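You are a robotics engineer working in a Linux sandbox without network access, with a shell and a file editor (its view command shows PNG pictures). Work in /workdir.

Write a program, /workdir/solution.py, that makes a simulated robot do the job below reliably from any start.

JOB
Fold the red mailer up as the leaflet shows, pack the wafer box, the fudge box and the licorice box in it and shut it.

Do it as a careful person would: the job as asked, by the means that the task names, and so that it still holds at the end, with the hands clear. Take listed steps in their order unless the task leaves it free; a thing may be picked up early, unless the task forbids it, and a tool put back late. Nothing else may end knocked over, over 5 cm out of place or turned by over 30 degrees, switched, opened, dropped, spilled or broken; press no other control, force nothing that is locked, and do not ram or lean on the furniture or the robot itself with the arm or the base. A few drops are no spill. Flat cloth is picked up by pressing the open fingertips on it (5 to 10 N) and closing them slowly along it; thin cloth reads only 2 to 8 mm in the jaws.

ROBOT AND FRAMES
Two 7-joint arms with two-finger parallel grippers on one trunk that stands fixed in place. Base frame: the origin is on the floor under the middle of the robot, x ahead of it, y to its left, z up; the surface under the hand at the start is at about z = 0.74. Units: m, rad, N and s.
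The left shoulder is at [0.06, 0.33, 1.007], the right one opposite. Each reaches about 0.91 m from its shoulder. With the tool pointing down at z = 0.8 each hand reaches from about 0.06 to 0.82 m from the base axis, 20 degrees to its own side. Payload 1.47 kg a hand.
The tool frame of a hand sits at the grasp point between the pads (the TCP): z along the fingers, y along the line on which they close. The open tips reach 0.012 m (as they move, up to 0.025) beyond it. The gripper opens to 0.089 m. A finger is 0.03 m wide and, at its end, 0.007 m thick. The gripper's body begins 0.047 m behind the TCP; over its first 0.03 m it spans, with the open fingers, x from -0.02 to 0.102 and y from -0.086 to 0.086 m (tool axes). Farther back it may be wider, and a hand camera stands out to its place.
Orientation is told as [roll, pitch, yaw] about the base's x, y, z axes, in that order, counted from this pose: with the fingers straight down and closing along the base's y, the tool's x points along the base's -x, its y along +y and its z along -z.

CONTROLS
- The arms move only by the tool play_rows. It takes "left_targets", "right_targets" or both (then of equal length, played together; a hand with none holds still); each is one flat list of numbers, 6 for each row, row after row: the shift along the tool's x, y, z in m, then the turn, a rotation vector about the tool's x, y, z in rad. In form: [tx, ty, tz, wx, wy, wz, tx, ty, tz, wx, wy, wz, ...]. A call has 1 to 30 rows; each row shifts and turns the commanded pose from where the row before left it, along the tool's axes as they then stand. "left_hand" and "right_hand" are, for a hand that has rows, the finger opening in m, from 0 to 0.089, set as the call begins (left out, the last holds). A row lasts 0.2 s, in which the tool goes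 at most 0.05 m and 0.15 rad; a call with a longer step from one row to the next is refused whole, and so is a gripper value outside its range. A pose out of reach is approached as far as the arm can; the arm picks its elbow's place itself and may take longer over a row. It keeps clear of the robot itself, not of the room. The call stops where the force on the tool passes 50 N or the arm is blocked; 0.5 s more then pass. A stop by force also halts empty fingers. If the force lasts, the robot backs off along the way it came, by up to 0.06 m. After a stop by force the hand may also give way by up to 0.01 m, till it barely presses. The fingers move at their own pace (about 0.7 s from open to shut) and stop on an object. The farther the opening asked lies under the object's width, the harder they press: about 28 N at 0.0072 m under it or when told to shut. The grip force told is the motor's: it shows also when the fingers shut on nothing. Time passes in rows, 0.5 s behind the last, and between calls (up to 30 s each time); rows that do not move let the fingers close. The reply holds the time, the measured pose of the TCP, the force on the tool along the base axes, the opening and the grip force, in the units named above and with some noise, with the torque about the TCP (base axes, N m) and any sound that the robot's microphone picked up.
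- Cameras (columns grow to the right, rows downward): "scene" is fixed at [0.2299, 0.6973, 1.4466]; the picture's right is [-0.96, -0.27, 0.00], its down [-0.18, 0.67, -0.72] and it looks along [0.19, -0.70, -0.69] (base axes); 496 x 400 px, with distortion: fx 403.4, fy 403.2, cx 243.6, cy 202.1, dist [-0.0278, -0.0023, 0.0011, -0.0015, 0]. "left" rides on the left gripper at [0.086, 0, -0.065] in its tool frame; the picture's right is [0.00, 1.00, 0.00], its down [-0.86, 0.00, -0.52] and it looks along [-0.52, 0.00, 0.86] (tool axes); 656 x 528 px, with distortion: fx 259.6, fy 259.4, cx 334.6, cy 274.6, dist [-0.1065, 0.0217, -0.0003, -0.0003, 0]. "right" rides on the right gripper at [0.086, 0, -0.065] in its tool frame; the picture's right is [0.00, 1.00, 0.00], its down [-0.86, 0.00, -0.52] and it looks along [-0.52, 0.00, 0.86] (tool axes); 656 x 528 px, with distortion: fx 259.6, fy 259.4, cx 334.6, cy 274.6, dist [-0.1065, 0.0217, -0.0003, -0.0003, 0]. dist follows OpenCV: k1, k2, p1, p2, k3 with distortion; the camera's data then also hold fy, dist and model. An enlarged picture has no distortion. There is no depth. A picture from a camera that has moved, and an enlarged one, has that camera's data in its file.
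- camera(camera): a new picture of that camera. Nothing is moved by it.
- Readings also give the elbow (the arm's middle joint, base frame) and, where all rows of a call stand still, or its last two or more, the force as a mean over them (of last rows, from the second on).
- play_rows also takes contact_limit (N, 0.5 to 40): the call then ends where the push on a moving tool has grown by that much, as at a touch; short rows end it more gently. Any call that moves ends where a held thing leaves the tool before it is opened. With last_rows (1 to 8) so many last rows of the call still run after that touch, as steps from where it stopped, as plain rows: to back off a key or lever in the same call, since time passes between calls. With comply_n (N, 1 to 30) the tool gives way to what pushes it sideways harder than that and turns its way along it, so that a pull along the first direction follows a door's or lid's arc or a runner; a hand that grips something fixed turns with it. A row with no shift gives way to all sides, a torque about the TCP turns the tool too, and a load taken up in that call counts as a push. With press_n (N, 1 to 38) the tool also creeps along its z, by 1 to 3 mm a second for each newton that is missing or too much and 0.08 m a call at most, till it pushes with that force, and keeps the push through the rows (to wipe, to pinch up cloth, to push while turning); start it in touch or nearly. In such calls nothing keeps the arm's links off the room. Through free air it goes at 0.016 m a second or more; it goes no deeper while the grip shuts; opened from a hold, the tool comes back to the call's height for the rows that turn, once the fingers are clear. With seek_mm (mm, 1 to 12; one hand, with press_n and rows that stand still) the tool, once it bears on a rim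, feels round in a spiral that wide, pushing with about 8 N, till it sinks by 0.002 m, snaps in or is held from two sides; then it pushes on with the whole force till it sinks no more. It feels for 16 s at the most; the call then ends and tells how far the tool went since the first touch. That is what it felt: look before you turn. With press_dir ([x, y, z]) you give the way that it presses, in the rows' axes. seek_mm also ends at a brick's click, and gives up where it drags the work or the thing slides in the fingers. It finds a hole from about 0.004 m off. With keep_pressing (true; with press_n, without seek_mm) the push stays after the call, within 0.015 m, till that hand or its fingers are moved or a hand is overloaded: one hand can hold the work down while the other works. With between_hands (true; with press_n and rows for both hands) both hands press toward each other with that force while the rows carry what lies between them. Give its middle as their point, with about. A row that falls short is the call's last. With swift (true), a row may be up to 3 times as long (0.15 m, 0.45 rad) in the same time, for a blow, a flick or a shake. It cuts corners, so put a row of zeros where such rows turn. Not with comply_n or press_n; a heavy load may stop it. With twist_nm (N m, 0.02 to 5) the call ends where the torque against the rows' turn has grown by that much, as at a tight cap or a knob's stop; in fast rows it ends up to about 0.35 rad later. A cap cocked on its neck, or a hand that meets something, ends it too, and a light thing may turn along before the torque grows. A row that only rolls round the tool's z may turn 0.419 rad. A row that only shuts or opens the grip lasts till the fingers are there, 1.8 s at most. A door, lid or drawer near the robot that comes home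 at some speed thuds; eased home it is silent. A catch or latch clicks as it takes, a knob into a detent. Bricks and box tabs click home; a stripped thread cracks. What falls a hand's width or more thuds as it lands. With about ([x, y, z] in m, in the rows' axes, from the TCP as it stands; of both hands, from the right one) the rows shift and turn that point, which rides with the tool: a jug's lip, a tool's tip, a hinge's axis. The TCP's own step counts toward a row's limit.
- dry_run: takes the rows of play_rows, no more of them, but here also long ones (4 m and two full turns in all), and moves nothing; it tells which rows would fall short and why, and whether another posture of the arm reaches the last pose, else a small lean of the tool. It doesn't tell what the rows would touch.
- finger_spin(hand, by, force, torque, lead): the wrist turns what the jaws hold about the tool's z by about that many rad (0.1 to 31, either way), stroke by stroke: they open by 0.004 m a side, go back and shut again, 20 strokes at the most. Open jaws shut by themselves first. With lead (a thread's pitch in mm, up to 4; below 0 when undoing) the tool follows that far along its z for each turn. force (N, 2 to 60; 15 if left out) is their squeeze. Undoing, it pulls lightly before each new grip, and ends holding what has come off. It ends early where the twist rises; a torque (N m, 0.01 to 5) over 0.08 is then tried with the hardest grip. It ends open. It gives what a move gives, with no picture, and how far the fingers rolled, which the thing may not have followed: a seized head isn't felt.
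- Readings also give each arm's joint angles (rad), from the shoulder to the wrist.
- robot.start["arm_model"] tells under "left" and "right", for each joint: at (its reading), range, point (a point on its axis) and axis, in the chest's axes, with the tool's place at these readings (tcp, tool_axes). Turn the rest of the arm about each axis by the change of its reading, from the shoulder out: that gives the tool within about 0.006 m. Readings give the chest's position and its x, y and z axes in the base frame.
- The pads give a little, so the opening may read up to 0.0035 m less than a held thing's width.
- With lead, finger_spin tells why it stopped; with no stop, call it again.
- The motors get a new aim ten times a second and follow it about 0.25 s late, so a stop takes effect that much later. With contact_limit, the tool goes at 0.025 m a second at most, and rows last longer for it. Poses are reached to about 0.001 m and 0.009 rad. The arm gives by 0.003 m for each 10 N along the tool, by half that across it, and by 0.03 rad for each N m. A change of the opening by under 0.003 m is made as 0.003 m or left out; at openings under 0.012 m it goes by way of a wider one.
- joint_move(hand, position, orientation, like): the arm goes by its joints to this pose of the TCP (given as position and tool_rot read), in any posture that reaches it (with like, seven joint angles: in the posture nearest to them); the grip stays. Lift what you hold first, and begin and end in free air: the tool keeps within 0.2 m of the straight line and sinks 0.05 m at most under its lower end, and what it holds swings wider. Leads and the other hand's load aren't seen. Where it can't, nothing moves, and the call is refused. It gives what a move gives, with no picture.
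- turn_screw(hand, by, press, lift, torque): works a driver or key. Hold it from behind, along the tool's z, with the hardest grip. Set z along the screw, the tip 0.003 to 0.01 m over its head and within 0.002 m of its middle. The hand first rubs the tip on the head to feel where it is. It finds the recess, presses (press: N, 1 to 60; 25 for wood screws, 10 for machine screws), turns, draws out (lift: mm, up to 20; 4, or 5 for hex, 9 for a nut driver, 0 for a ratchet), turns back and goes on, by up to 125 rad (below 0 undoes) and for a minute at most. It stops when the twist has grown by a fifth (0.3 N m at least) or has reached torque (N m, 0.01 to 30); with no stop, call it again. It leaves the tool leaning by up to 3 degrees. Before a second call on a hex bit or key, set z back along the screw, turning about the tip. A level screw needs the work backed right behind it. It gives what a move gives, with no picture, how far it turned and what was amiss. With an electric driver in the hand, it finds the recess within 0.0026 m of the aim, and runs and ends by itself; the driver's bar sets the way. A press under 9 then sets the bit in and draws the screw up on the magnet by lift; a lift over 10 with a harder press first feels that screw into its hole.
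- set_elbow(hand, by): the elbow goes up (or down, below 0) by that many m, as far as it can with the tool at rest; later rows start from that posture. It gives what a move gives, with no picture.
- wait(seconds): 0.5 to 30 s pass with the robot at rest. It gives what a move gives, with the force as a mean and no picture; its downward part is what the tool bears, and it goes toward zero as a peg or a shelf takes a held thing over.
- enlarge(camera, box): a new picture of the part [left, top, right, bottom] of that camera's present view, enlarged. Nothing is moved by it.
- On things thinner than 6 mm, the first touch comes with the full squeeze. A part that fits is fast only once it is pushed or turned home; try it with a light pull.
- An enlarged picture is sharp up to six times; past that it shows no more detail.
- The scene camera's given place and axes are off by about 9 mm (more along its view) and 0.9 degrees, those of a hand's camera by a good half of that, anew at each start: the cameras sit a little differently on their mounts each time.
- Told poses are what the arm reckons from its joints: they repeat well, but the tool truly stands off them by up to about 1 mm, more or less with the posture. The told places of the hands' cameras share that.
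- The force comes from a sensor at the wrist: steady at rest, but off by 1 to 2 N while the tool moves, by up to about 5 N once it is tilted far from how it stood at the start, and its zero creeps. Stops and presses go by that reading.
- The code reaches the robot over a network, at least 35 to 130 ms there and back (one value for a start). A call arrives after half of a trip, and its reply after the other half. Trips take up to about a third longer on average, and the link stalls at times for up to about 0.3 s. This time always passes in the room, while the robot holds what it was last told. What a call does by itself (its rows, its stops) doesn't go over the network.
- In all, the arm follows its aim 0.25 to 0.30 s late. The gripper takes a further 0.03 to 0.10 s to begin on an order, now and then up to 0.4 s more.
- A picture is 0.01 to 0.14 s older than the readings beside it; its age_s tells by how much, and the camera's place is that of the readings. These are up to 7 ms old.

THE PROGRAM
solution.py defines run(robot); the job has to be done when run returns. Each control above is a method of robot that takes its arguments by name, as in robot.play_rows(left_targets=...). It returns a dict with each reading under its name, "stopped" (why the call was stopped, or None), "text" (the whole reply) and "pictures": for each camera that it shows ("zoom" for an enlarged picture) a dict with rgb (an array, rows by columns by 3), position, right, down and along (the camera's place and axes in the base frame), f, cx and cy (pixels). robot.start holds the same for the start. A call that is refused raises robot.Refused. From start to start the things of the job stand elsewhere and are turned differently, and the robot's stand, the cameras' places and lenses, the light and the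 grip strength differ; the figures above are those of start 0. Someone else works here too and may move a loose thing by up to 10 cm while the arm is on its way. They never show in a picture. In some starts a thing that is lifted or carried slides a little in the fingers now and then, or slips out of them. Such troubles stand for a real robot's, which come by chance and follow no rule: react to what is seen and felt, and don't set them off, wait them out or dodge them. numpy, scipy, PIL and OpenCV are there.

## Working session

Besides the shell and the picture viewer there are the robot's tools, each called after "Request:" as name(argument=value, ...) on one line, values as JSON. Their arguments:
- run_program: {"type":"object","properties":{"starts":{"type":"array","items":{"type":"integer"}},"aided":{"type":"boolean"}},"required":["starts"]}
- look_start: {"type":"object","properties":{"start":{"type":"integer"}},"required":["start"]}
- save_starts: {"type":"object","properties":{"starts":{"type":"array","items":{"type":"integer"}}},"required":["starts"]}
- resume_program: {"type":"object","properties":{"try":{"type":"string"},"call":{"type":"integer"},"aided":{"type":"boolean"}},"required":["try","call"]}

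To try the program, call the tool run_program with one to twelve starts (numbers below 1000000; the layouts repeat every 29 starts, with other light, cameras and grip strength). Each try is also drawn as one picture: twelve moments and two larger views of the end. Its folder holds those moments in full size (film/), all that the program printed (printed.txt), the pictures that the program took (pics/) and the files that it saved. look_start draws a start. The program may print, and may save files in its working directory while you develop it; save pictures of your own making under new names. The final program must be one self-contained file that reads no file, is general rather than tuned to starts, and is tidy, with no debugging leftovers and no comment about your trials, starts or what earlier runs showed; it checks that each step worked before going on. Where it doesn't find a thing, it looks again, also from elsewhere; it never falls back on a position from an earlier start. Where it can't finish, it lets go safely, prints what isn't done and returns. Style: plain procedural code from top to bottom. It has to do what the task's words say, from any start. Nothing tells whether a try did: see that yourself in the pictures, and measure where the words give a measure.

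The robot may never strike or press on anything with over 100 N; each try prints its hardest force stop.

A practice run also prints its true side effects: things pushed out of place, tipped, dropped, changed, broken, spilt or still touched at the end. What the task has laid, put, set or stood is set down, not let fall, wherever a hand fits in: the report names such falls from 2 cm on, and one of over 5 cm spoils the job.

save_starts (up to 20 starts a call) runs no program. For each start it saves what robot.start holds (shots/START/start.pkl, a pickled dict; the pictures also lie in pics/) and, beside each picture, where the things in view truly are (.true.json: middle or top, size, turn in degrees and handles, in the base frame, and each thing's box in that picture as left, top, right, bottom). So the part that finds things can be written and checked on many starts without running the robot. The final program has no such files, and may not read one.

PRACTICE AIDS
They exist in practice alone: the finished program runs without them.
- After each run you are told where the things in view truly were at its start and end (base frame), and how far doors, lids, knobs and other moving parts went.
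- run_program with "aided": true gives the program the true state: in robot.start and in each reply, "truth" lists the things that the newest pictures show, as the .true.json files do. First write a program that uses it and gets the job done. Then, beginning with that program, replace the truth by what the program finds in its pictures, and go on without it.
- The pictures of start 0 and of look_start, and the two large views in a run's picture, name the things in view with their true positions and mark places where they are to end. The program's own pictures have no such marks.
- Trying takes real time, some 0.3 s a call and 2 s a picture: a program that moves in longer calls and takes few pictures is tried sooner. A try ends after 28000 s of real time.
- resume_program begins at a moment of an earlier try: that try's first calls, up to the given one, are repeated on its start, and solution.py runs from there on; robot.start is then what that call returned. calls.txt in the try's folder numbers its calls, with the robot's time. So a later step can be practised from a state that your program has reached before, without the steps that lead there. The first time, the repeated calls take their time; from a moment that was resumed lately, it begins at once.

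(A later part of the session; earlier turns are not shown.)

View /workdir/tmp/scenes0.png

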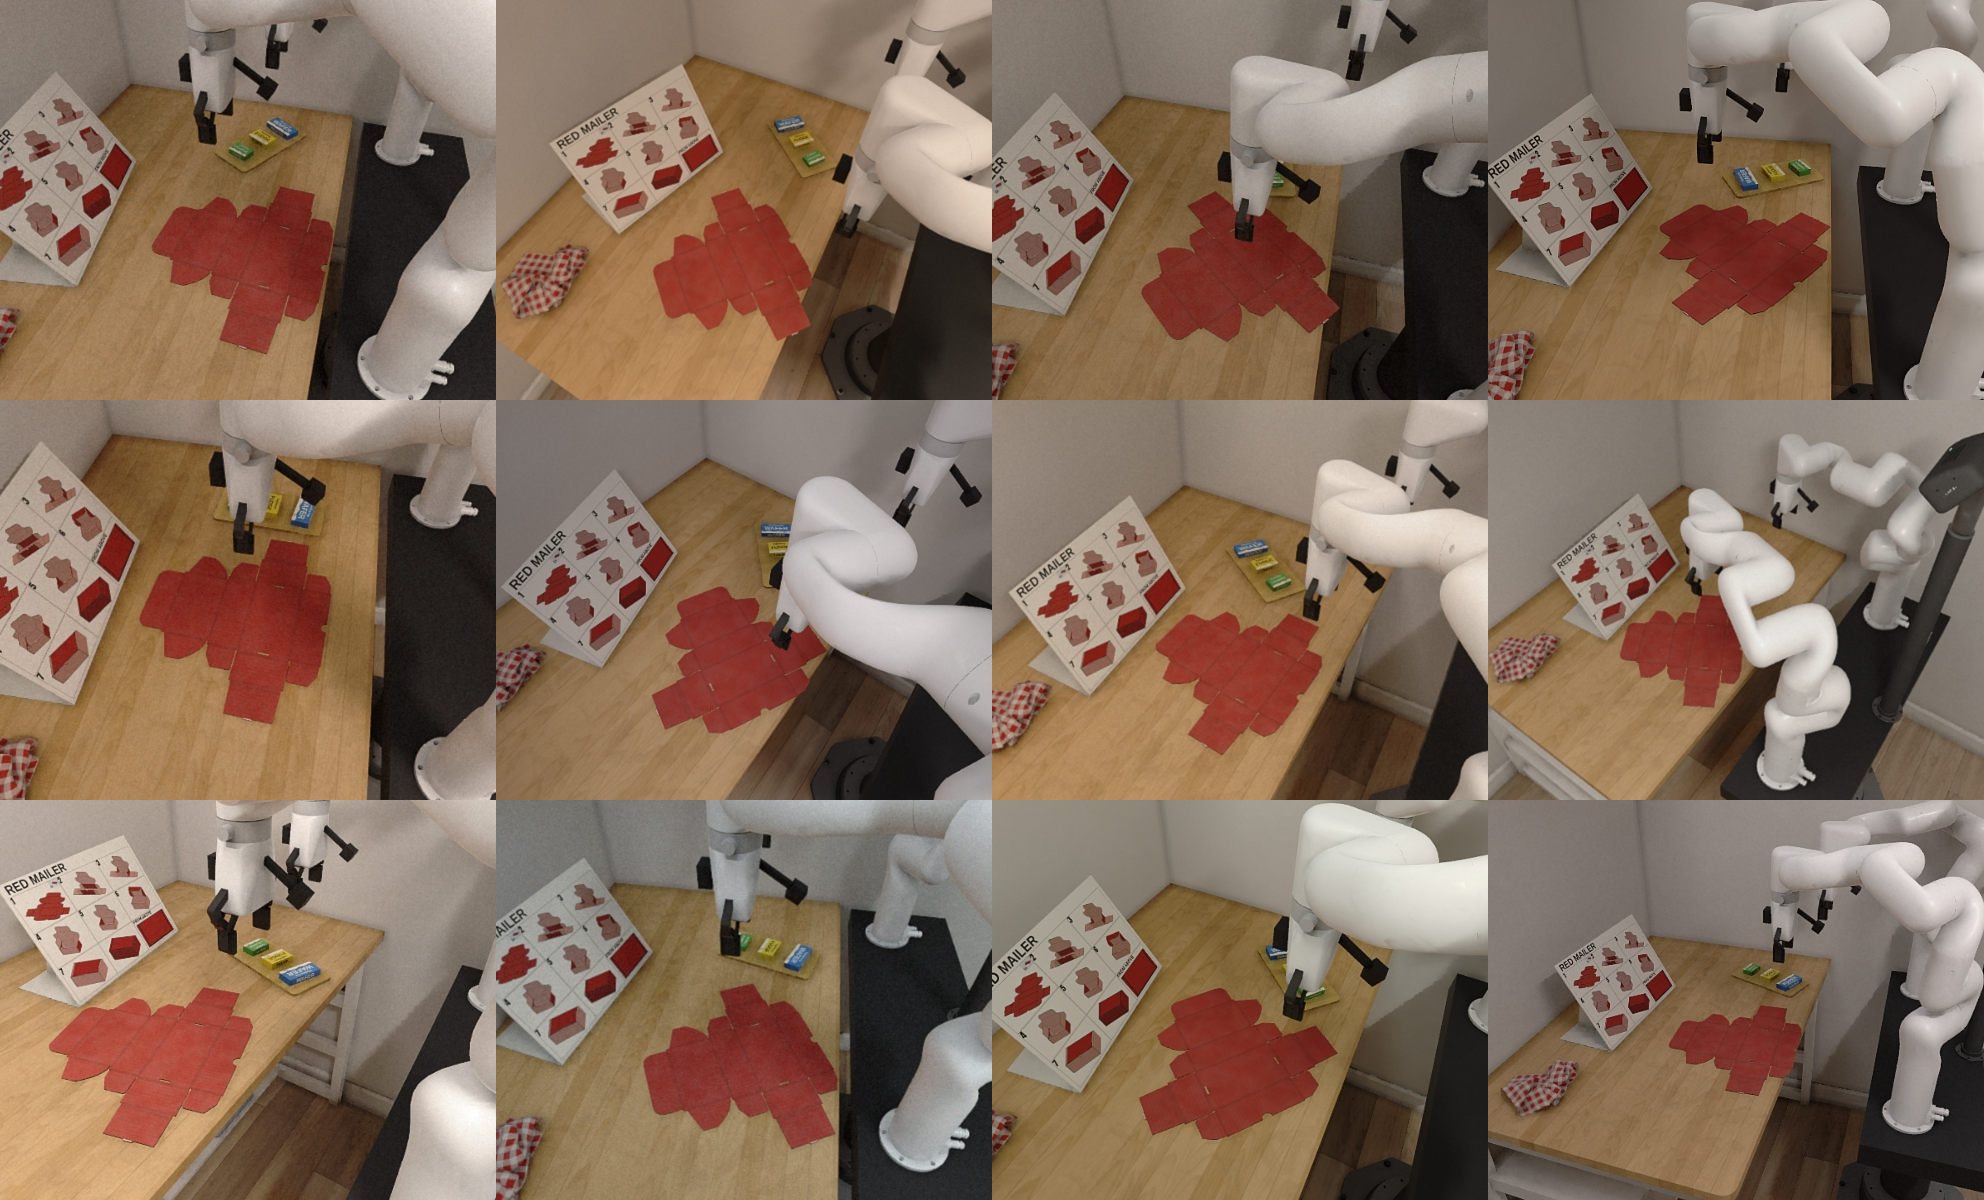

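View /workdir/tmp/scenes1.png

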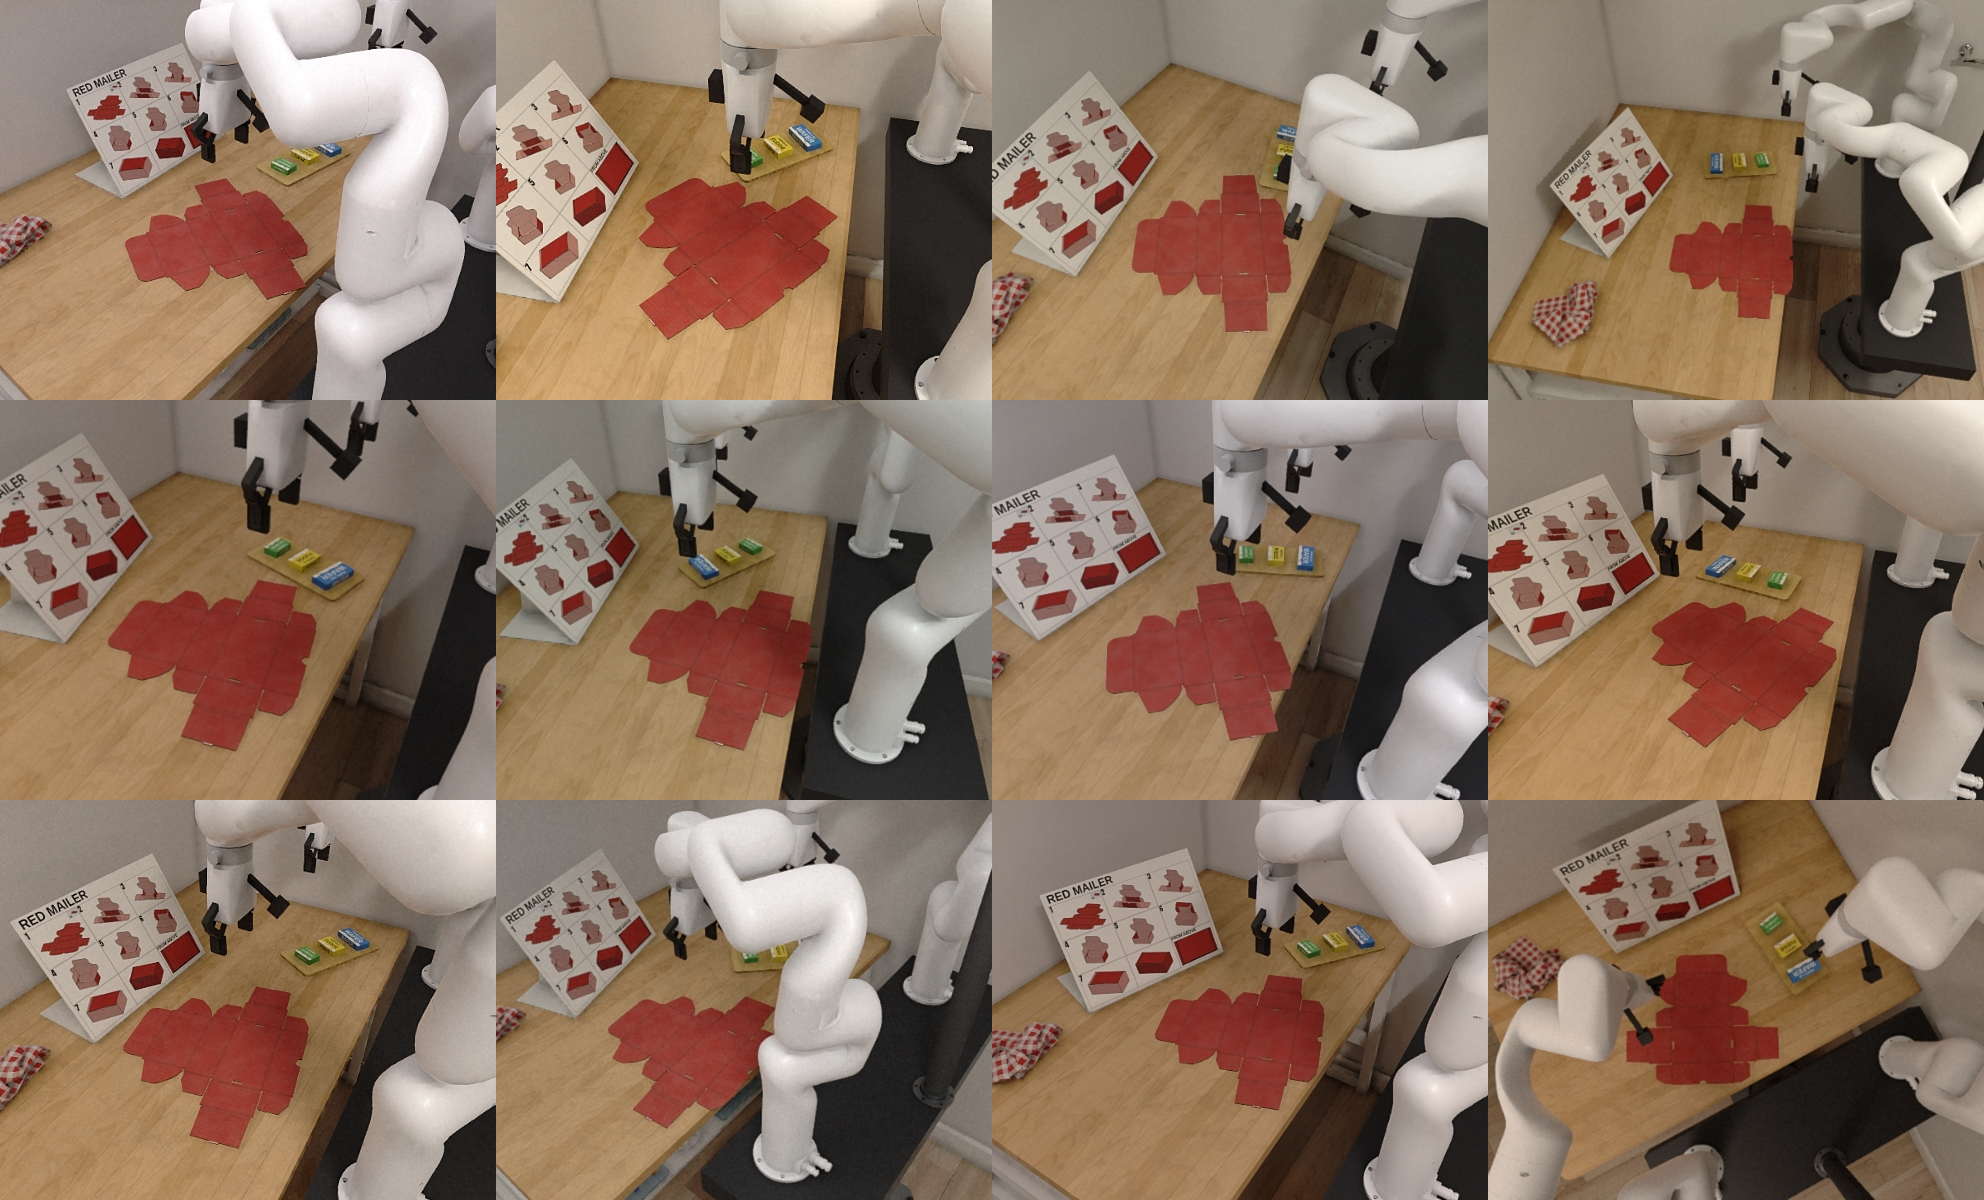

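```bash
cd /workdir; cat > lib0.py <<'EOF'
import numpy as np, cv2, json, pickle, time
from scipy.spatial.transform import Rotation as Rot
from PIL import Image
R0 = np.diag([-1.0, 1.0, -1.0])
def rot_of(rpy):
    return Rot.from_euler('xyz', rpy).as_matrix() @ R0
def rpy_of(R):
    return Rot.from_matrix(R @ R0.T).as_euler('xyz')
EOF
cat lib0.py > solution.py; cat >> solution.py <<'EOF'
def goto(robot, st, hand, p, R, grip=None):
    p0=np.array(st[hand+'_position']); Ra=rot_of(st[hand+'_tool_rot'])
    rv=Rot.from_matrix(Ra.T@R).as_rotvec()
    n=int(max(1,np.ceil(np.linalg.norm(p-p0)/0.04),np.ceil(np.linalg.norm(rv)/0.13)))
    rows=[];Rc=Ra
    for i in range(n):
        rows+=list(Rc.T@((p-p0)/n))+list(rv/n); Rc=Rc@Rot.from_rotvec(rv/n).as_matrix()
    kw={hand+'_targets':rows}
    if grip is not None: kw[hand+'_hand']=grip
    r=robot.play_rows(**kw)
    print(r['text']); print(r.keys(), r['pictures'].keys())
    return r
def run(robot):
    st=robot.start
    print(st['truth'])
    st=goto(robot,st,'left',np.array([0.58,0.13,0.98]),rot_of([0,-0.55,0]))
    r=robot.camera(camera='left')
    print(r['text'], r.keys())
    r=robot.enlarge(camera='left',box=[170,100,500,365])
    st=goto(robot,st,'left',np.array([0.30,0.14,0.93]),rot_of([0,0.5,0]))
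    r=robot.camera(camera='left')
    st=goto(robot,st,'left',np.array([0.40,0.14,0.80]),rot_of([0,0,0]),grip=0)
    r=robot.camera(camera='left')
    r=robot.camera(camera='scene')
    r=robot.enlarge(camera='scene',box=[170,120,330,250])
EOF
```

```text
(no output)
```

Request:
run_program(starts=[0], aided=true)

```text
start 0: the program ran to its end; ended at 6 s after 9 calls; force stops 0; side effects: none; picture: runs/003_start0/film.png
truly, at the start (base frame, m): red mailer middle [0.318, 0.139, 0.741], turned -92.0 degrees; wafer box middle [0.402, -0.331, 0.758], turned 144.0 degrees; red mailer inside top [0.322, 0.139, 0.743], turned -92.0 degrees; fudge box middle [0.445, -0.258, 0.759], turned 149.0 degrees; licorice box middle [0.489, -0.185, 0.758], turned 154.0 degrees; treat board middle [0.445, -0.258, 0.744], turned 149.0 degrees; red mailer lid middle [0.482, 0.132, 0.741], turned to -0.0 degrees (shut 90.0, open 0.0); red mailer back wall middle [0.401, 0.135, 0.741], turned to -0.0 degrees (shut 90.0, open 0.0); red mailer right lid wing middle [0.478, 0.027, 0.741], turned to 0.0 degrees (shut 90.0, open 0.0); red mailer right back ear middle [0.395, 0.023, 0.741], turned to 0.0 degrees (shut 90.0, open 0.0); red mailer tuck flap middle [0.56, 0.129, 0.741], turned to -0.0 degrees (shut 90.0, open 0.0); red mailer left lid wing middle [0.486, 0.237, 0.741], turned to 0.0 degrees (shut 90.0, open 0.0); red mailer left back ear middle [0.404, 0.248, 0.741], turned to 0.0 degrees (shut 90.0, open 0.0); red mailer right outer wall middle [0.313, 0.014, 0.741], turned to -0.0 degrees (shut 90.0, open 0.0); red mailer right inner wall middle [0.31, -0.055, 0.741], turned to -0.0 degrees (shut 90.0, open 0.0); red mailer right wall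 top middle [0.311, -0.021, 0.741], turned to -0.0 degrees (shut 90.0, open 0.0)
truly, at the end (base frame, m): red mailer middle [0.318, 0.139, 0.741], turned -92.0 degrees; wafer box middle [0.402, -0.331, 0.758], turned 144.0 degrees; red mailer inside top [0.322, 0.139, 0.743], turned -92.0 degrees; fudge box middle [0.445, -0.258, 0.759], turned 149.0 degrees; licorice box middle [0.489, -0.185, 0.758], turned 154.0 degrees; red mailer back wall middle [0.401, 0.135, 0.741], turned to -0.0 degrees (shut 90.0, open 0.0); red mailer lid middle [0.482, 0.132, 0.741], turned to -0.0 degrees (shut 90.0, open 0.0); red mailer left back ear middle [0.404, 0.248, 0.741], turned to 0.0 degrees (shut 90.0, open 0.0); red mailer right back ear middle [0.395, 0.023, 0.741], turned to 0.0 degrees (shut 90.0, open 0.0); red mailer left lid wing middle [0.486, 0.237, 0.741], turned to 0.0 degrees (shut 90.0, open 0.0); red mailer right lid wing middle [0.478, 0.027, 0.741], turned to 0.0 degrees (shut 90.0, open 0.0); red mailer left outer wall middle [0.323, 0.264, 0.741], turned to -0.0 degrees (shut 90.0, open 0.0); red mailer right outer wall middle [0.313, 0.014, 0.741], turned to -0.0 degrees (shut 90.0, open 0.0); red mailer tuck flap middle [0.56, 0.129, 0.741], turned to -0.0 degrees (shut 90.0, open 0.0); red mailer front wall middle [0.235, 0.142, 0.741], turned to 0.0 degrees (shut 90.0, open 0.0); red mailer left wall top middle [0.324, 0.299, 0.741], turned to -0.0 degrees (shut 90.0, open 0.0)
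truly, parts that move: red mailer lid turns from 90 (shut) to 0 (open) degrees: -0 at the start, -0 to -0 on the way, -0 at the end; red mailer back wall turns from 90 (shut) to 0 (open) degrees: -0 at the start, -0 to -0 on the way, -0 at the end; red mailer right lid wing turns from 90 (shut) to 0 (open) degrees: 0 at the start, 0 to 0 on the way, 0 at the end; red mailer right back ear turns from 90 (shut) to 0 (open) degrees: 0 at the start, 0 to 0 on the way, 0 at the end; red mailer tuck flap turns from 90 (shut) to 0 (open) degrees: -0 at the start, -0 to -0 on the way, -0 at the end; red mailer left lid wing turns from 90 (shut) to 0 (open) degrees: 0 at the start, 0 to 0 on the way, 0 at the end; red mailer left back ear turns from 90 (shut) to 0 (open) degrees: 0 at the start, 0 to 0 on the way, 0 at the end; red mailer right outer wall turns from 90 (shut) to 0 (open) degrees: -0 at the start, -0 to -0 on the way, -0 at the end
0.2998, 0.1403, 0.9284]
left_tool_rot: [0.0, 0.49, -0.002]
left_ft_force: [-1.6, -1.3, -0.7]
left_wrist_torque: [0.17, -0.17, -0.07]
left_gripper_width: 0.0888
left_gripper_force: 0.1
left_joint angles: [0.483, -0.152, 0.012, 2.311, 0.229, 1.426, -2.733]
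left_elbow: [0.0662, 0.3259, 1.3051]
right_position: [0.4085, -0.2167, 1.037]
right_tool_rot: [0.002, -0.002, 0.0]
right_ft_force: [0.1, 0.0, 0.1]
right_wrist_torque: [0.0, 0.03, 0.0]
right_gripper_width: 0.0888
right_gripper_force: 0.0
right_joint angles: [0.354, -0.382, -0.035, 2.218, -0.012, 1.304, -2.817]
right_elbow: [0.0039, -0.3531, 1.2981]
left joints allow a turn about the tool's z of: [0.349, -5.76]
chest position: [-0.0, -0.0001, 1.007]
chest axes: [[1.0, 0.0, 0.0001], [0.0, 1.0, 0.0], [-0.0001, 0.0, 1.0]]
dict_keys(['stopped', 'text', 't', 'left_position', 'left_tool_rot', 'left_ft_force', 'left_wrist_torque', 'left_gripper_width', 'left_gripper_force', 'left_joint angles', 'left_elbow', 'right_position', 'right_tool_rot', 'right_ft_force', 'right_wrist_torque', 'right_gripper_width', 'right_gripper_force', 'right_joint angles', 'right_elbow', "left joints allow a turn about the tool's z of", 'chest position', 'chest axes', 'truth', 'pictures']) dict_keys([])
t: 6.2
left_position: [0.3999, 0.141, 0.7992]
left_tool_rot: [0.0, 0.005, -0.002]
left_ft_force: [-0.4, -0.1, -0.2]
left_wrist_torque: [0.01, -0.05, 0.0]
left_gripper_width: 0.0
left_gripper_force: 22.7
left_joint angles: [0.468, 0.052, 0.038, 2.536, 0.0, 0.557, -2.637]
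left_elbow: [0.12, 0.2981, 1.297]
right_position: [0.4086, -0.2168, 1.0369]
right_tool_rot: [0.002, -0.002, 0.0]
right_ft_force: [-0.2, -0.1, 0.0]
right_wrist_torque: [0.0, -0.02, 0.0]
right_gripper_width: 0.0888
right_gripper_force: 0.0
right_joint angles: [0.354, -0.382, -0.035, 2.218, -0.012, 1.304, -2.817]
right_elbow: [0.0039, -0.3531, 1.2981]
left joints allow a turn about the tool's z of: [0.349, -5.585]
chest position: [-0.0, -0.0001, 1.007]
chest axes: [[1.0, 0.0, 0.0001], [0.0, 1.0, 0.0], [-0.0001, 0.0, 1.0]]
dict_keys(['stopped', 'text', 't', 'left_position', 'left_tool_rot', 'left_ft_force', 'left_wrist_torque', 'left_gripper_width', 'left_gripper_force', 'left_joint angles', 'left_elbow', 'right_position', 'right_tool_rot', 'right_ft_force', 'right_wrist_torque', 'right_gripper_width', 'right_gripper_force', 'right_joint angles', 'right_elbow', "left joints allow a turn about the tool's z of", 'chest position', 'chest axes', 'truth', 'pictures']) dict_keys([])
```

```bash
cd /workdir; ls -R runs/003_start0 | head -60; cat runs/003_start0/calls.txt; head -c 1500 runs/003_start0/printed.txt
```

```text
runs/003_start0:
calls.txt
film
film.png
pics
printed.txt
solution.py

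runs/003_start0/film:
00_0s.png
01_0s.png
02_6s.png
03_6s.png
04_6s.png
05_6s.png
06_6s.png
07_6s.png
08_6s.png
09_6s.png
10_6s.png
11_6s.png

runs/003_start0/pics:
000_left.json
000_left.png
000_right.json
000_right.png
000_scene.json
000_scene.png
002_left.json
002_left.png
003_zoom.json
003_zoom.png
005_left.json
005_left.png
008_left.json
008_left.png
009_scene.json
009_scene.png
010_zoom.json
010_zoom.png
1 1.6 s play_rows
2 1.7 s camera
3 1.8 s enlarge
4 4.2 s play_rows
5 4.3 s camera
6 6.2 s play_rows
7 6.2 s camera
8 6.3 s camera
9 6.5 s enlarge
[{'name': 'red mailer', 'centre': [0.318, 0.139, 0.741], 'size': [0.186, 0.103, 0.003], 'yaw': -92.0, 'tilt': 0, 'foot_top_z': [0.74, 0.743]}, {'name': 'wafer box', 'centre': [0.402, -0.331, 0.758], 'size': [0.095, 0.044, 0.018], 'yaw': 144.0, 'tilt': 0, 'foot_top_z': [0.749, 0.767]}, {'name': 'red mailer inside', 'top': [0.322, 0.139, 0.743], 'size': [0.142, 0.076], 'yaw': -92.0}, {'name': 'fudge box', 'centre': [0.445, -0.258, 0.759], 'size': [0.07, 0.044, 0.02], 'yaw': 149.0, 'tilt': 0, 'foot_top_z': [0.749, 0.769]}, {'name': 'licorice box', 'centre': [0.489, -0.185, 0.758], 'size': [0.06, 0.04, 0.018], 'yaw': 154.0, 'tilt': 0, 'foot_top_z': [0.749, 0.767]}, {'name': 'treat board', 'centre': [0.445, -0.258, 0.744], 'size': [0.13, 0.27, 0.009], 'yaw': 149.0, 'tilt': 0, 'foot_top_z': [0.74, 0.749]}, {'name': 'red mailer lid', 'centre': [0.482, 0.132, 0.741], 'moves': 'turns', 'axis': [-0.04, -1.0, 0.0], 'pivot': [0.432, 0.134, 0.741], 'now': -0.0, 'shut_open': [90.0, 0.0]}, {'name': 'red mailer back wall', 'centre': [0.401, 0.135, 0.741], 'moves': 'turns', 'axis': [-0.04, -1.0, 0.0], 'pivot': [0.369, 0.137, 0.741], 'now': -0.0, 'shut_open': [90.0, 0.0]}, {'name': 'red mailer right lid wing', 'centre': [0.478, 0.027, 0.741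], 'handles': [[0.487, 0.004, 0.741]], 'moves': 'turns', 'axis': [-1.0, 0.04, 0.0], 'pivot': [0.477, 0.05, 0.741], 'now': 0.0, 'shut_open': [90.0, 0.0]}, {'name': 'red mailer right back ear', 'centre': [0.395, 0.023, 0.741], 'handles': [[0.39, 0.006, 0.741]]
```

View /workdir/runs/003_start0/pics/003_zoom.png

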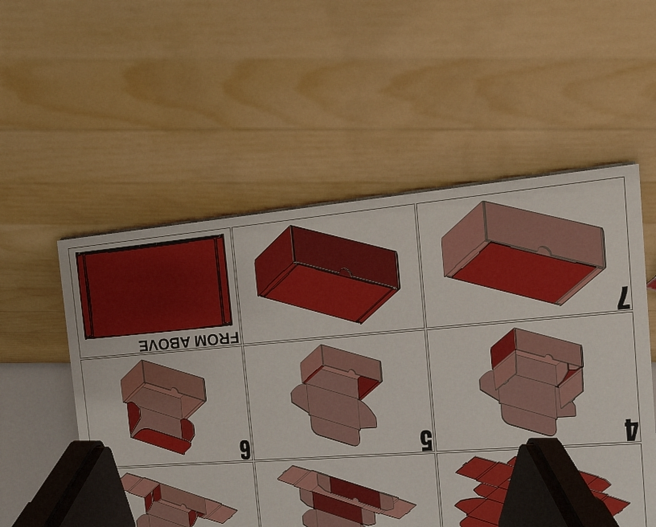

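View /workdir/runs/003_start0/pics/005_left.png

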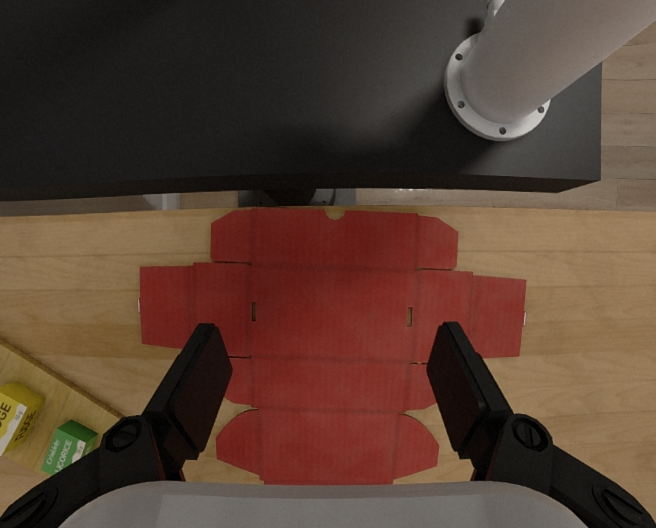

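View /workdir/runs/003_start0/pics/008_left.png

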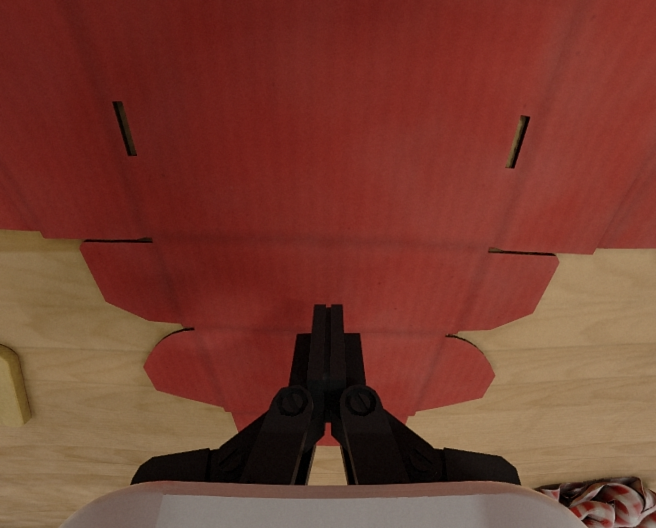

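View /workdir/runs/003_start0/film.png

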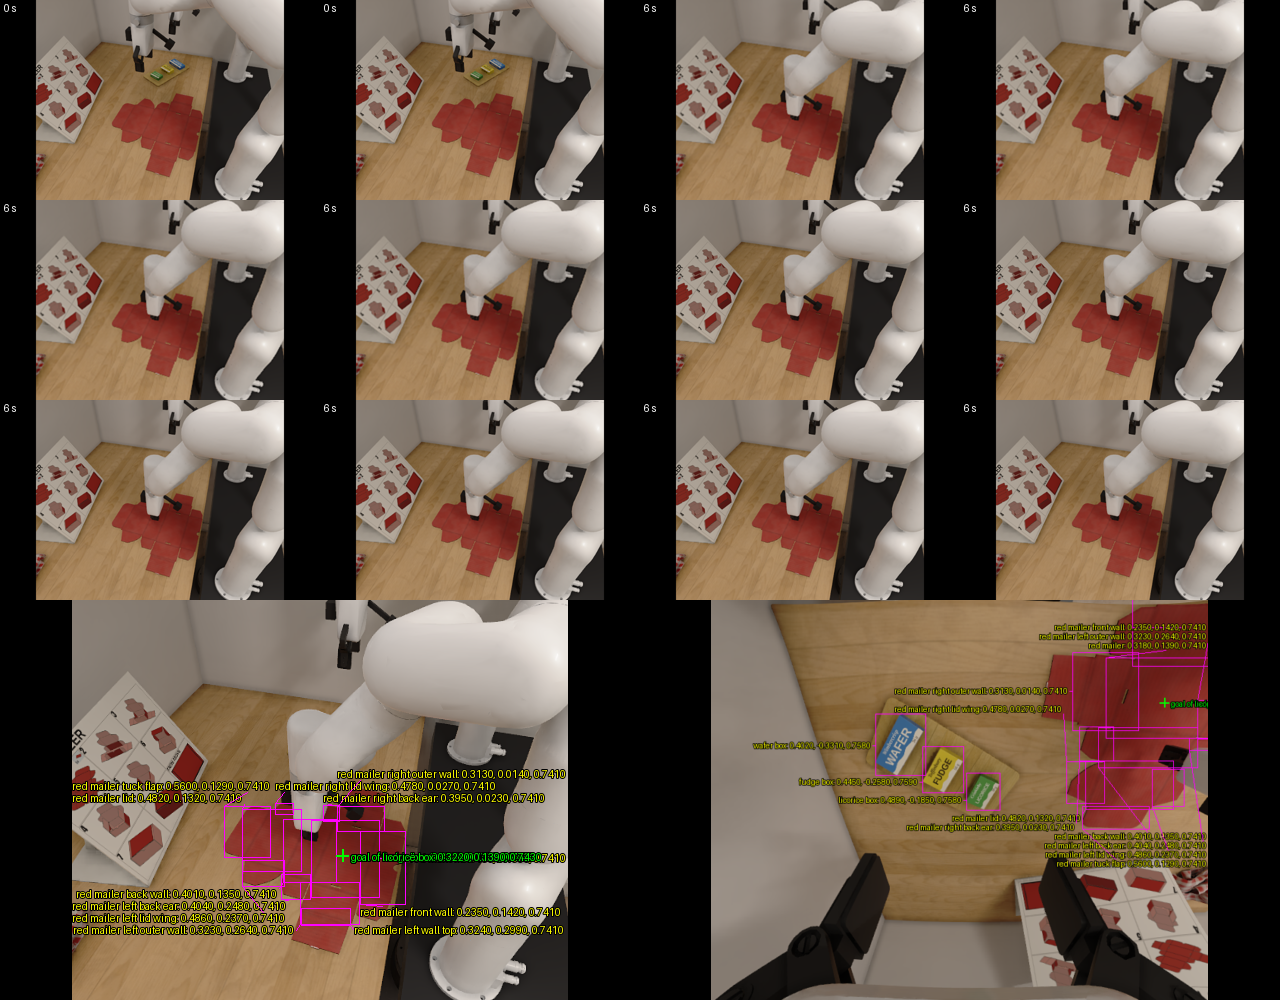

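```bash
cd /workdir; cat lib0.py > solution.py; cat >> solution.py <<'EOF'
def run(robot):
    r=robot.enlarge(camera='scene',box=[0,30,185,210])
    for b in ([10,75,80,135],[55,55,125,115],[95,40,165,100],[25,115,95,175],[65,95,135,155],[105,75,175,135],[40,150,110,210],[80,125,150,185],[118,100,188,160]):
        r=robot.enlarge(camera='scene',box=b)
EOF
```

```text
(no output)
```

Request:
run_program(starts=[8], aided=true)

```text
start 8: the program ran to its end; ended at 1 s after 10 calls; force stops 0; side effects: none; picture: runs/004_start8/film.png
truly, at the start (base frame, m): red mailer middle [0.559, 0.191, 0.741], turned -74.0 degrees; wafer box middle [0.488, -0.17, 0.758], turned 66.0 degrees; red mailer inside top [0.563, 0.192, 0.743], turned -74.0 degrees; fudge box middle [0.569, -0.198, 0.759], turned 71.0 degrees; licorice box middle [0.649, -0.225, 0.758], turned 76.0 degrees; treat board middle [0.569, -0.198, 0.744], turned 71.0 degrees; red mailer front wall middle [0.479, 0.168, 0.741], turned to 0.0 degrees (shut 90.0, open 0.0); red mailer right front ear middle [0.512, 0.06, 0.741], turned to -0.0 degrees (shut 90.0, open 0.0); red mailer left front ear middle [0.449, 0.276, 0.741], turned to -0.0 degrees (shut 90.0, open 0.0); red mailer right outer wall middle [0.593, 0.071, 0.741], turned to -0.0 degrees (shut 90.0, open 0.0); red mailer right inner wall middle [0.613, 0.005, 0.741], turned to -0.0 degrees (shut 90.0, open 0.0); red mailer left outer wall middle [0.524, 0.311, 0.741], turned to -0.0 degrees (shut 90.0, open 0.0); red mailer right wall top middle [0.603, 0.037, 0.741], turned to -0.0 degrees (shut 90.0, open 0.0); red mailer left wall top middle [0.514, 0.345, 0.741], turned to -0.0 degrees (shut 90.0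, open 0.0); red mailer back wall middle [0.639, 0.214, 0.741], turned to -0.0 degrees (shut 90.0, open 0.0); red mailer right back ear middle [0.668, 0.106, 0.741], turned to 0.0 degrees (shut 90.0, open 0.0)
truly, at the end (base frame, m): red mailer middle [0.559, 0.191, 0.741], turned -74.0 degrees; wafer box middle [0.488, -0.17, 0.758], turned 66.0 degrees; red mailer inside top [0.563, 0.192, 0.743], turned -74.0 degrees; fudge box middle [0.569, -0.198, 0.759], turned 71.0 degrees; licorice box middle [0.649, -0.225, 0.758], turned 76.0 degrees; treat board middle [0.569, -0.198, 0.744], turned 71.0 degrees; red mailer front wall middle [0.479, 0.168, 0.741], turned to 0.0 degrees (shut 90.0, open 0.0); red mailer right front ear middle [0.512, 0.06, 0.741], turned to -0.0 degrees (shut 90.0, open 0.0); red mailer left front ear middle [0.449, 0.276, 0.741], turned to -0.0 degrees (shut 90.0, open 0.0); red mailer right outer wall middle [0.593, 0.071, 0.741], turned to -0.0 degrees (shut 90.0, open 0.0); red mailer right inner wall middle [0.613, 0.005, 0.741], turned to -0.0 degrees (shut 90.0, open 0.0); red mailer left outer wall middle [0.524, 0.311, 0.741], turned to -0.0 degrees (shut 90.0, open 0.0); red mailer right wall top middle [0.603, 0.037, 0.741], turned to -0.0 degrees (shut 90.0, open 0.0); red mailer left wall top middle [0.514, 0.345, 0.741], turned to -0.0 degrees (shut 90.0, open 0.0); red mailer back wall middle [0.639, 0.214, 0.741], turned to -0.0 degrees (shut 90.0, open 0.0); red mailer right back ear middle [0.668, 0.106, 0.741], turned to 0.0 degrees (shut 90.0, open 0.0)
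truly, parts that move: red mailer front wall turns from 90 (shut) to 0 (open) degrees: 0 at the start, 0 to 0 on the way, 0 at the end; red mailer right front ear turns from 90 (shut) to 0 (open) degrees: -0 at the start, -0 to -0 on the way, -0 at the end; red mailer left front ear turns from 90 (shut) to 0 (open) degrees: -0 at the start, -0 to -0 on the way, -0 at the end; red mailer right outer wall turns from 90 (shut) to 0 (open) degrees: -0 at the start, -0 to -0 on the way, -0 at the end; red mailer right inner wall turns from 90 (shut) to 0 (open) degrees: -0 at the start, -0 to -0 on the way, -0 at the end; red mailer left outer wall turns from 90 (shut) to 0 (open) degrees: -0 at the start, -0 to -0 on the way, -0 at the end; red mailer right wall top turns from 90 (shut) to 0 (open) degrees: -0 at the start, -0 to -0 on the way, -0 at the end; red mailer left wall top turns from 90 (shut) to 0 (open) degrees: -0 at the start, -0 to -0 on the way, -0 at the end
```

```bash
cd /workdir; python3 -c "
import numpy as np, glob
from PIL import Image
fs=sorted(glob.glob('runs/004_start8/pics/*zoom.png'))
print(fs)
ims=[np.array(Image.open(f).convert('RGB').resize((560,480),Image.LANCZOS)) for f in fs[1:]]
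Image.fromarray(np.vstack([np.hstack(ims[i*3:i*3+3]) for i in range(3)])).save('tmp/leaf.png')
"
```

```text
['runs/004_start8/pics/001_zoom.png', 'runs/004_start8/pics/002_zoom.png', 'runs/004_start8/pics/003_zoom.png', 'runs/004_start8/pics/004_zoom.png', 'runs/004_start8/pics/005_zoom.png', 'runs/004_start8/pics/006_zoom.png', 'runs/004_start8/pics/007_zoom.png', 'runs/004_start8/pics/008_zoom.png', 'runs/004_start8/pics/009_zoom.png', 'runs/004_start8/pics/010_zoom.png']
```

View /workdir/tmp/leaf.png

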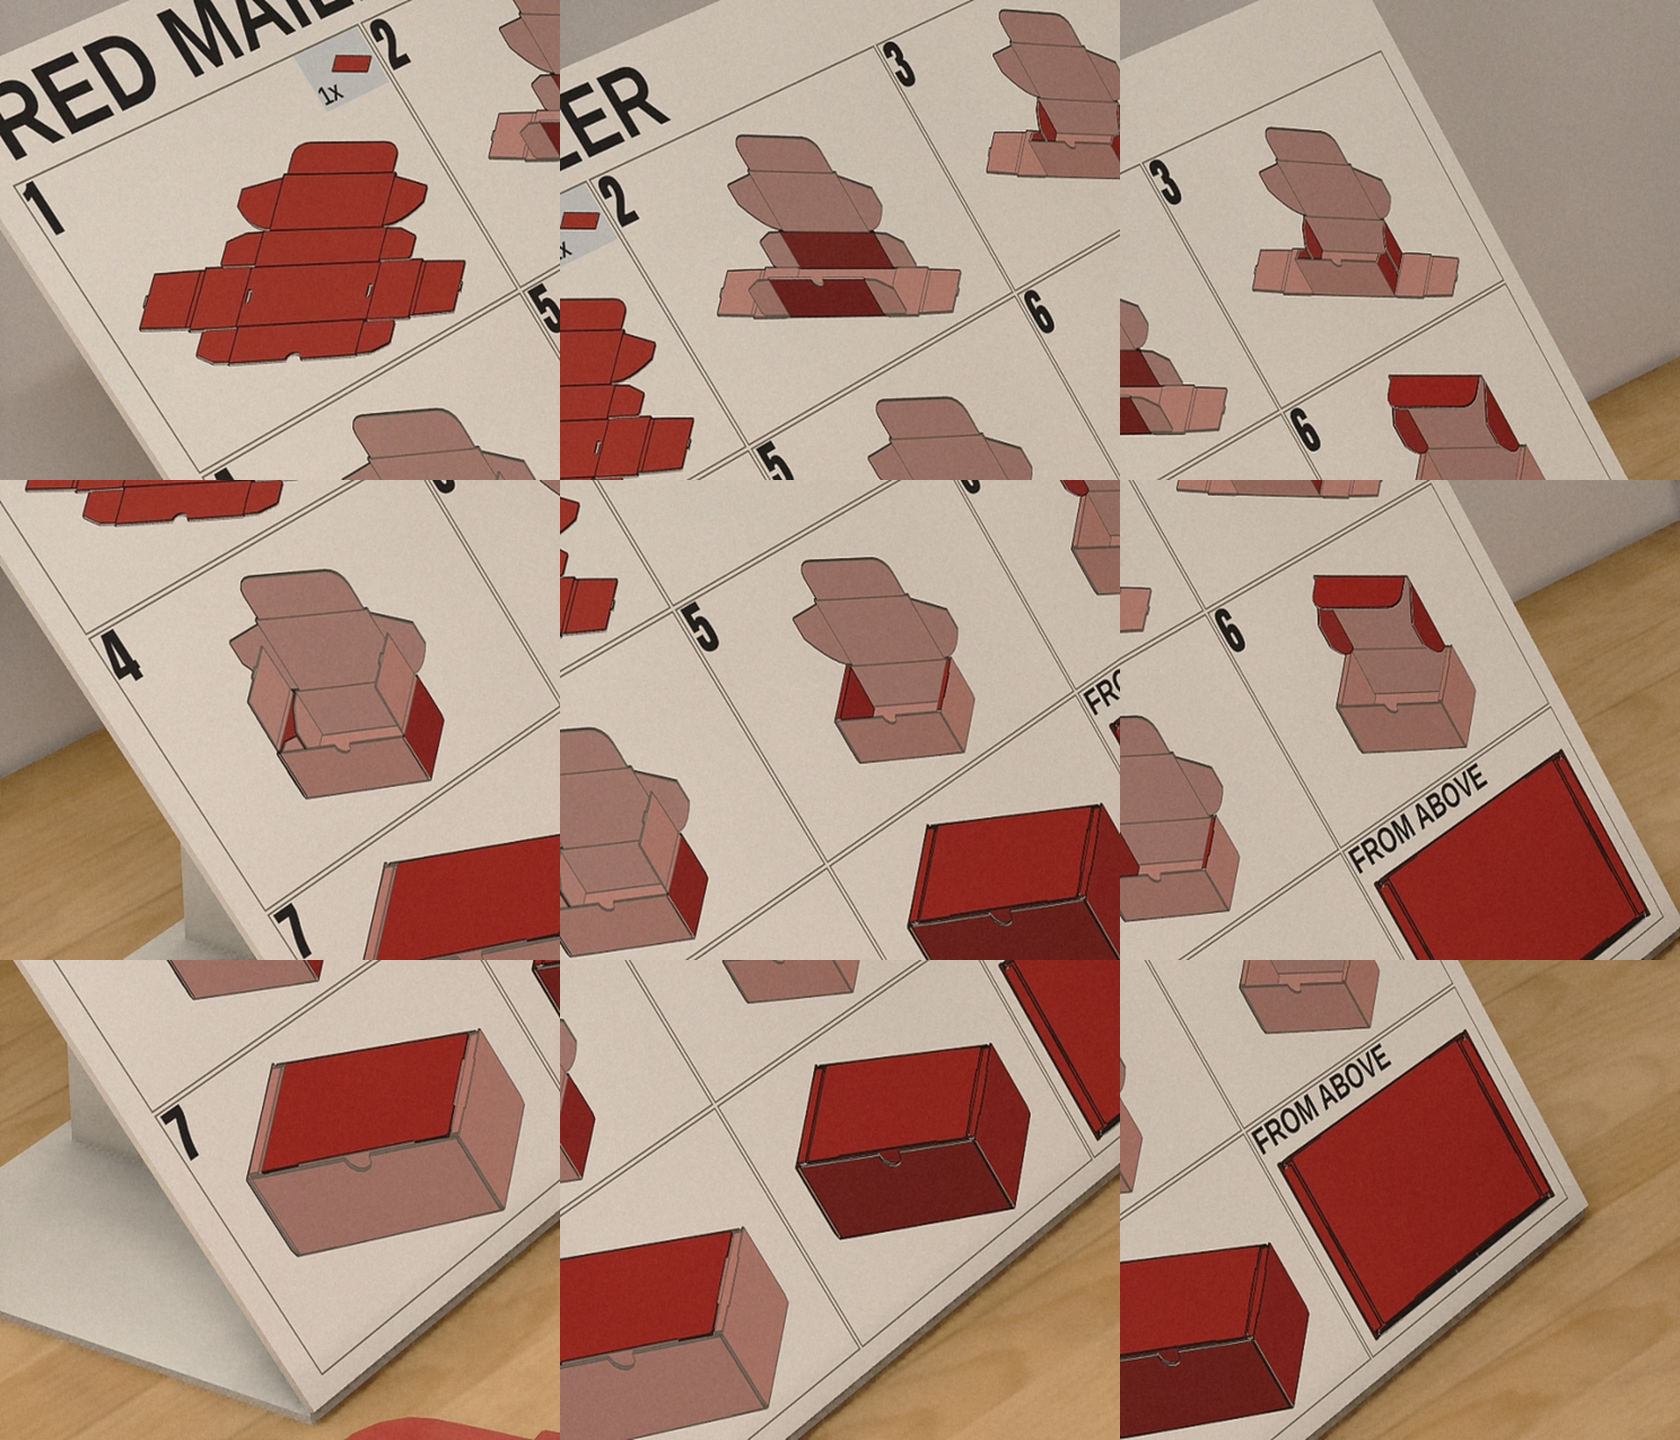

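```bash
cd /workdir
python3 - <<'EOF'
import json, numpy as np, collections
acc=collections.defaultdict(list)
for s in range(29):
    th={}
    for c in ['scene','left','right']:
        for t in json.load(open(f'shots/{s}/pics/000_{c}.true.json'))['things']:
            th[t['name']]=t
    m=th['red mailer']; c=np.array(m['centre'])
    # refine yaw from far parts
    a=np.radians(m['yaw']+90)
    for k in ('red mailer tuck flap','red mailer lid','red mailer back wall'):
        if k in th:
            d=np.array(th[k]['centre'])-c; a=np.arctan2(d[1],d[0]); break
    R=np.array([[np.cos(a),np.sin(a),0],[-np.sin(a),np.cos(a),0],[0,0,1]])
    for k,t in th.items():
        if 'pivot' in t:
            acc[k].append(np.r_[R@(np.array(t['centre'])-c),R@(np.array(t['pivot'])-c), R@(np.array(t['handles'][0])-c) if 'handles' in t else [0,0,0]])
for k in sorted(acc): print(f'{k:32s}',len(acc[k]),np.round(np.mean(acc[k],0)*1000,1))
EOF
```

```text
red mailer back wall             29 [83.2 -0.   0.  51.6  0.1  0.   0.   0.   0. ]
red mailer front wall            25 [-82.7  -0.    0.  -51.4  -0.    0.    0.    0.    0. ]
red mailer left back ear         25 [ 81.5 112.6   0.   83.7  89.9   0.   77.6 129.4   0. ]
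red mailer left front ear        23 [-81.6 112.4   0.  -83.8  89.8   0.  -77.7 129.4   0. ]
red mailer left inner wall       11 [-1.000e-01  1.937e+02  0.000e+00  1.000e-01  1.632e+02  0.000e+00
  1.000e-01  2.172e+02  0.000e+00]
red mailer left lid wing         13 [164.5 105.1   0.  163.1  82.1   0.  174.2 128.    0. ]
red mailer left outer wall       26 [0.00e+00 1.25e+02 0.00e+00 1.00e-01 9.34e+01 0.00e+00 0.00e+00 0.00e+00
 0.00e+00]
red mailer left wall top         21 [-1.000e-01  1.599e+02  0.000e+00  0.000e+00  1.564e+02  0.000e+00
  0.000e+00  0.000e+00  0.000e+00]
red mailer lid                   13 [ 1.646e+02 -1.000e-01  0.000e+00  1.147e+02 -0.000e+00  0.000e+00
  0.000e+00  0.000e+00  0.000e+00]
red mailer right back ear        23 [  81.6 -112.5    0.    83.8  -89.7    0.    77.8 -129.4    0. ]
red mailer right front ear       19 [ -81.5 -112.7    0.   -83.6  -90.     0.   -77.7 -129.5    0. ]
red mailer right inner wall      14 [ 1.000e-01 -1.937e+02  0.000e+00  1.000e-01 -1.631e+02  0.000e+00
  3.000e-01 -2.173e+02  0.000e+00]
red mailer right lid wing        7 [ 164.4 -105.3    0.   163.   -82.2    0.   174.2 -127.9    0. ]
red mailer right outer wall      23 [ 1.00e-01 -1.25e+02  0.00e+00  1.00e-01 -9.34e+01  0.00e+00  0.00e+00
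  0.00e+00  0.00e+00]
red mailer right wall top        17 [  -0.  -159.9    0.    -0.  -156.3    0.     0.     0.     0. ]
red mailer tuck flap             7 [ 2.424e+02  0.000e+00  0.000e+00  2.145e+02 -3.000e-01  0.000e+00
  2.624e+02 -2.000e-01  0.000e+00]
```

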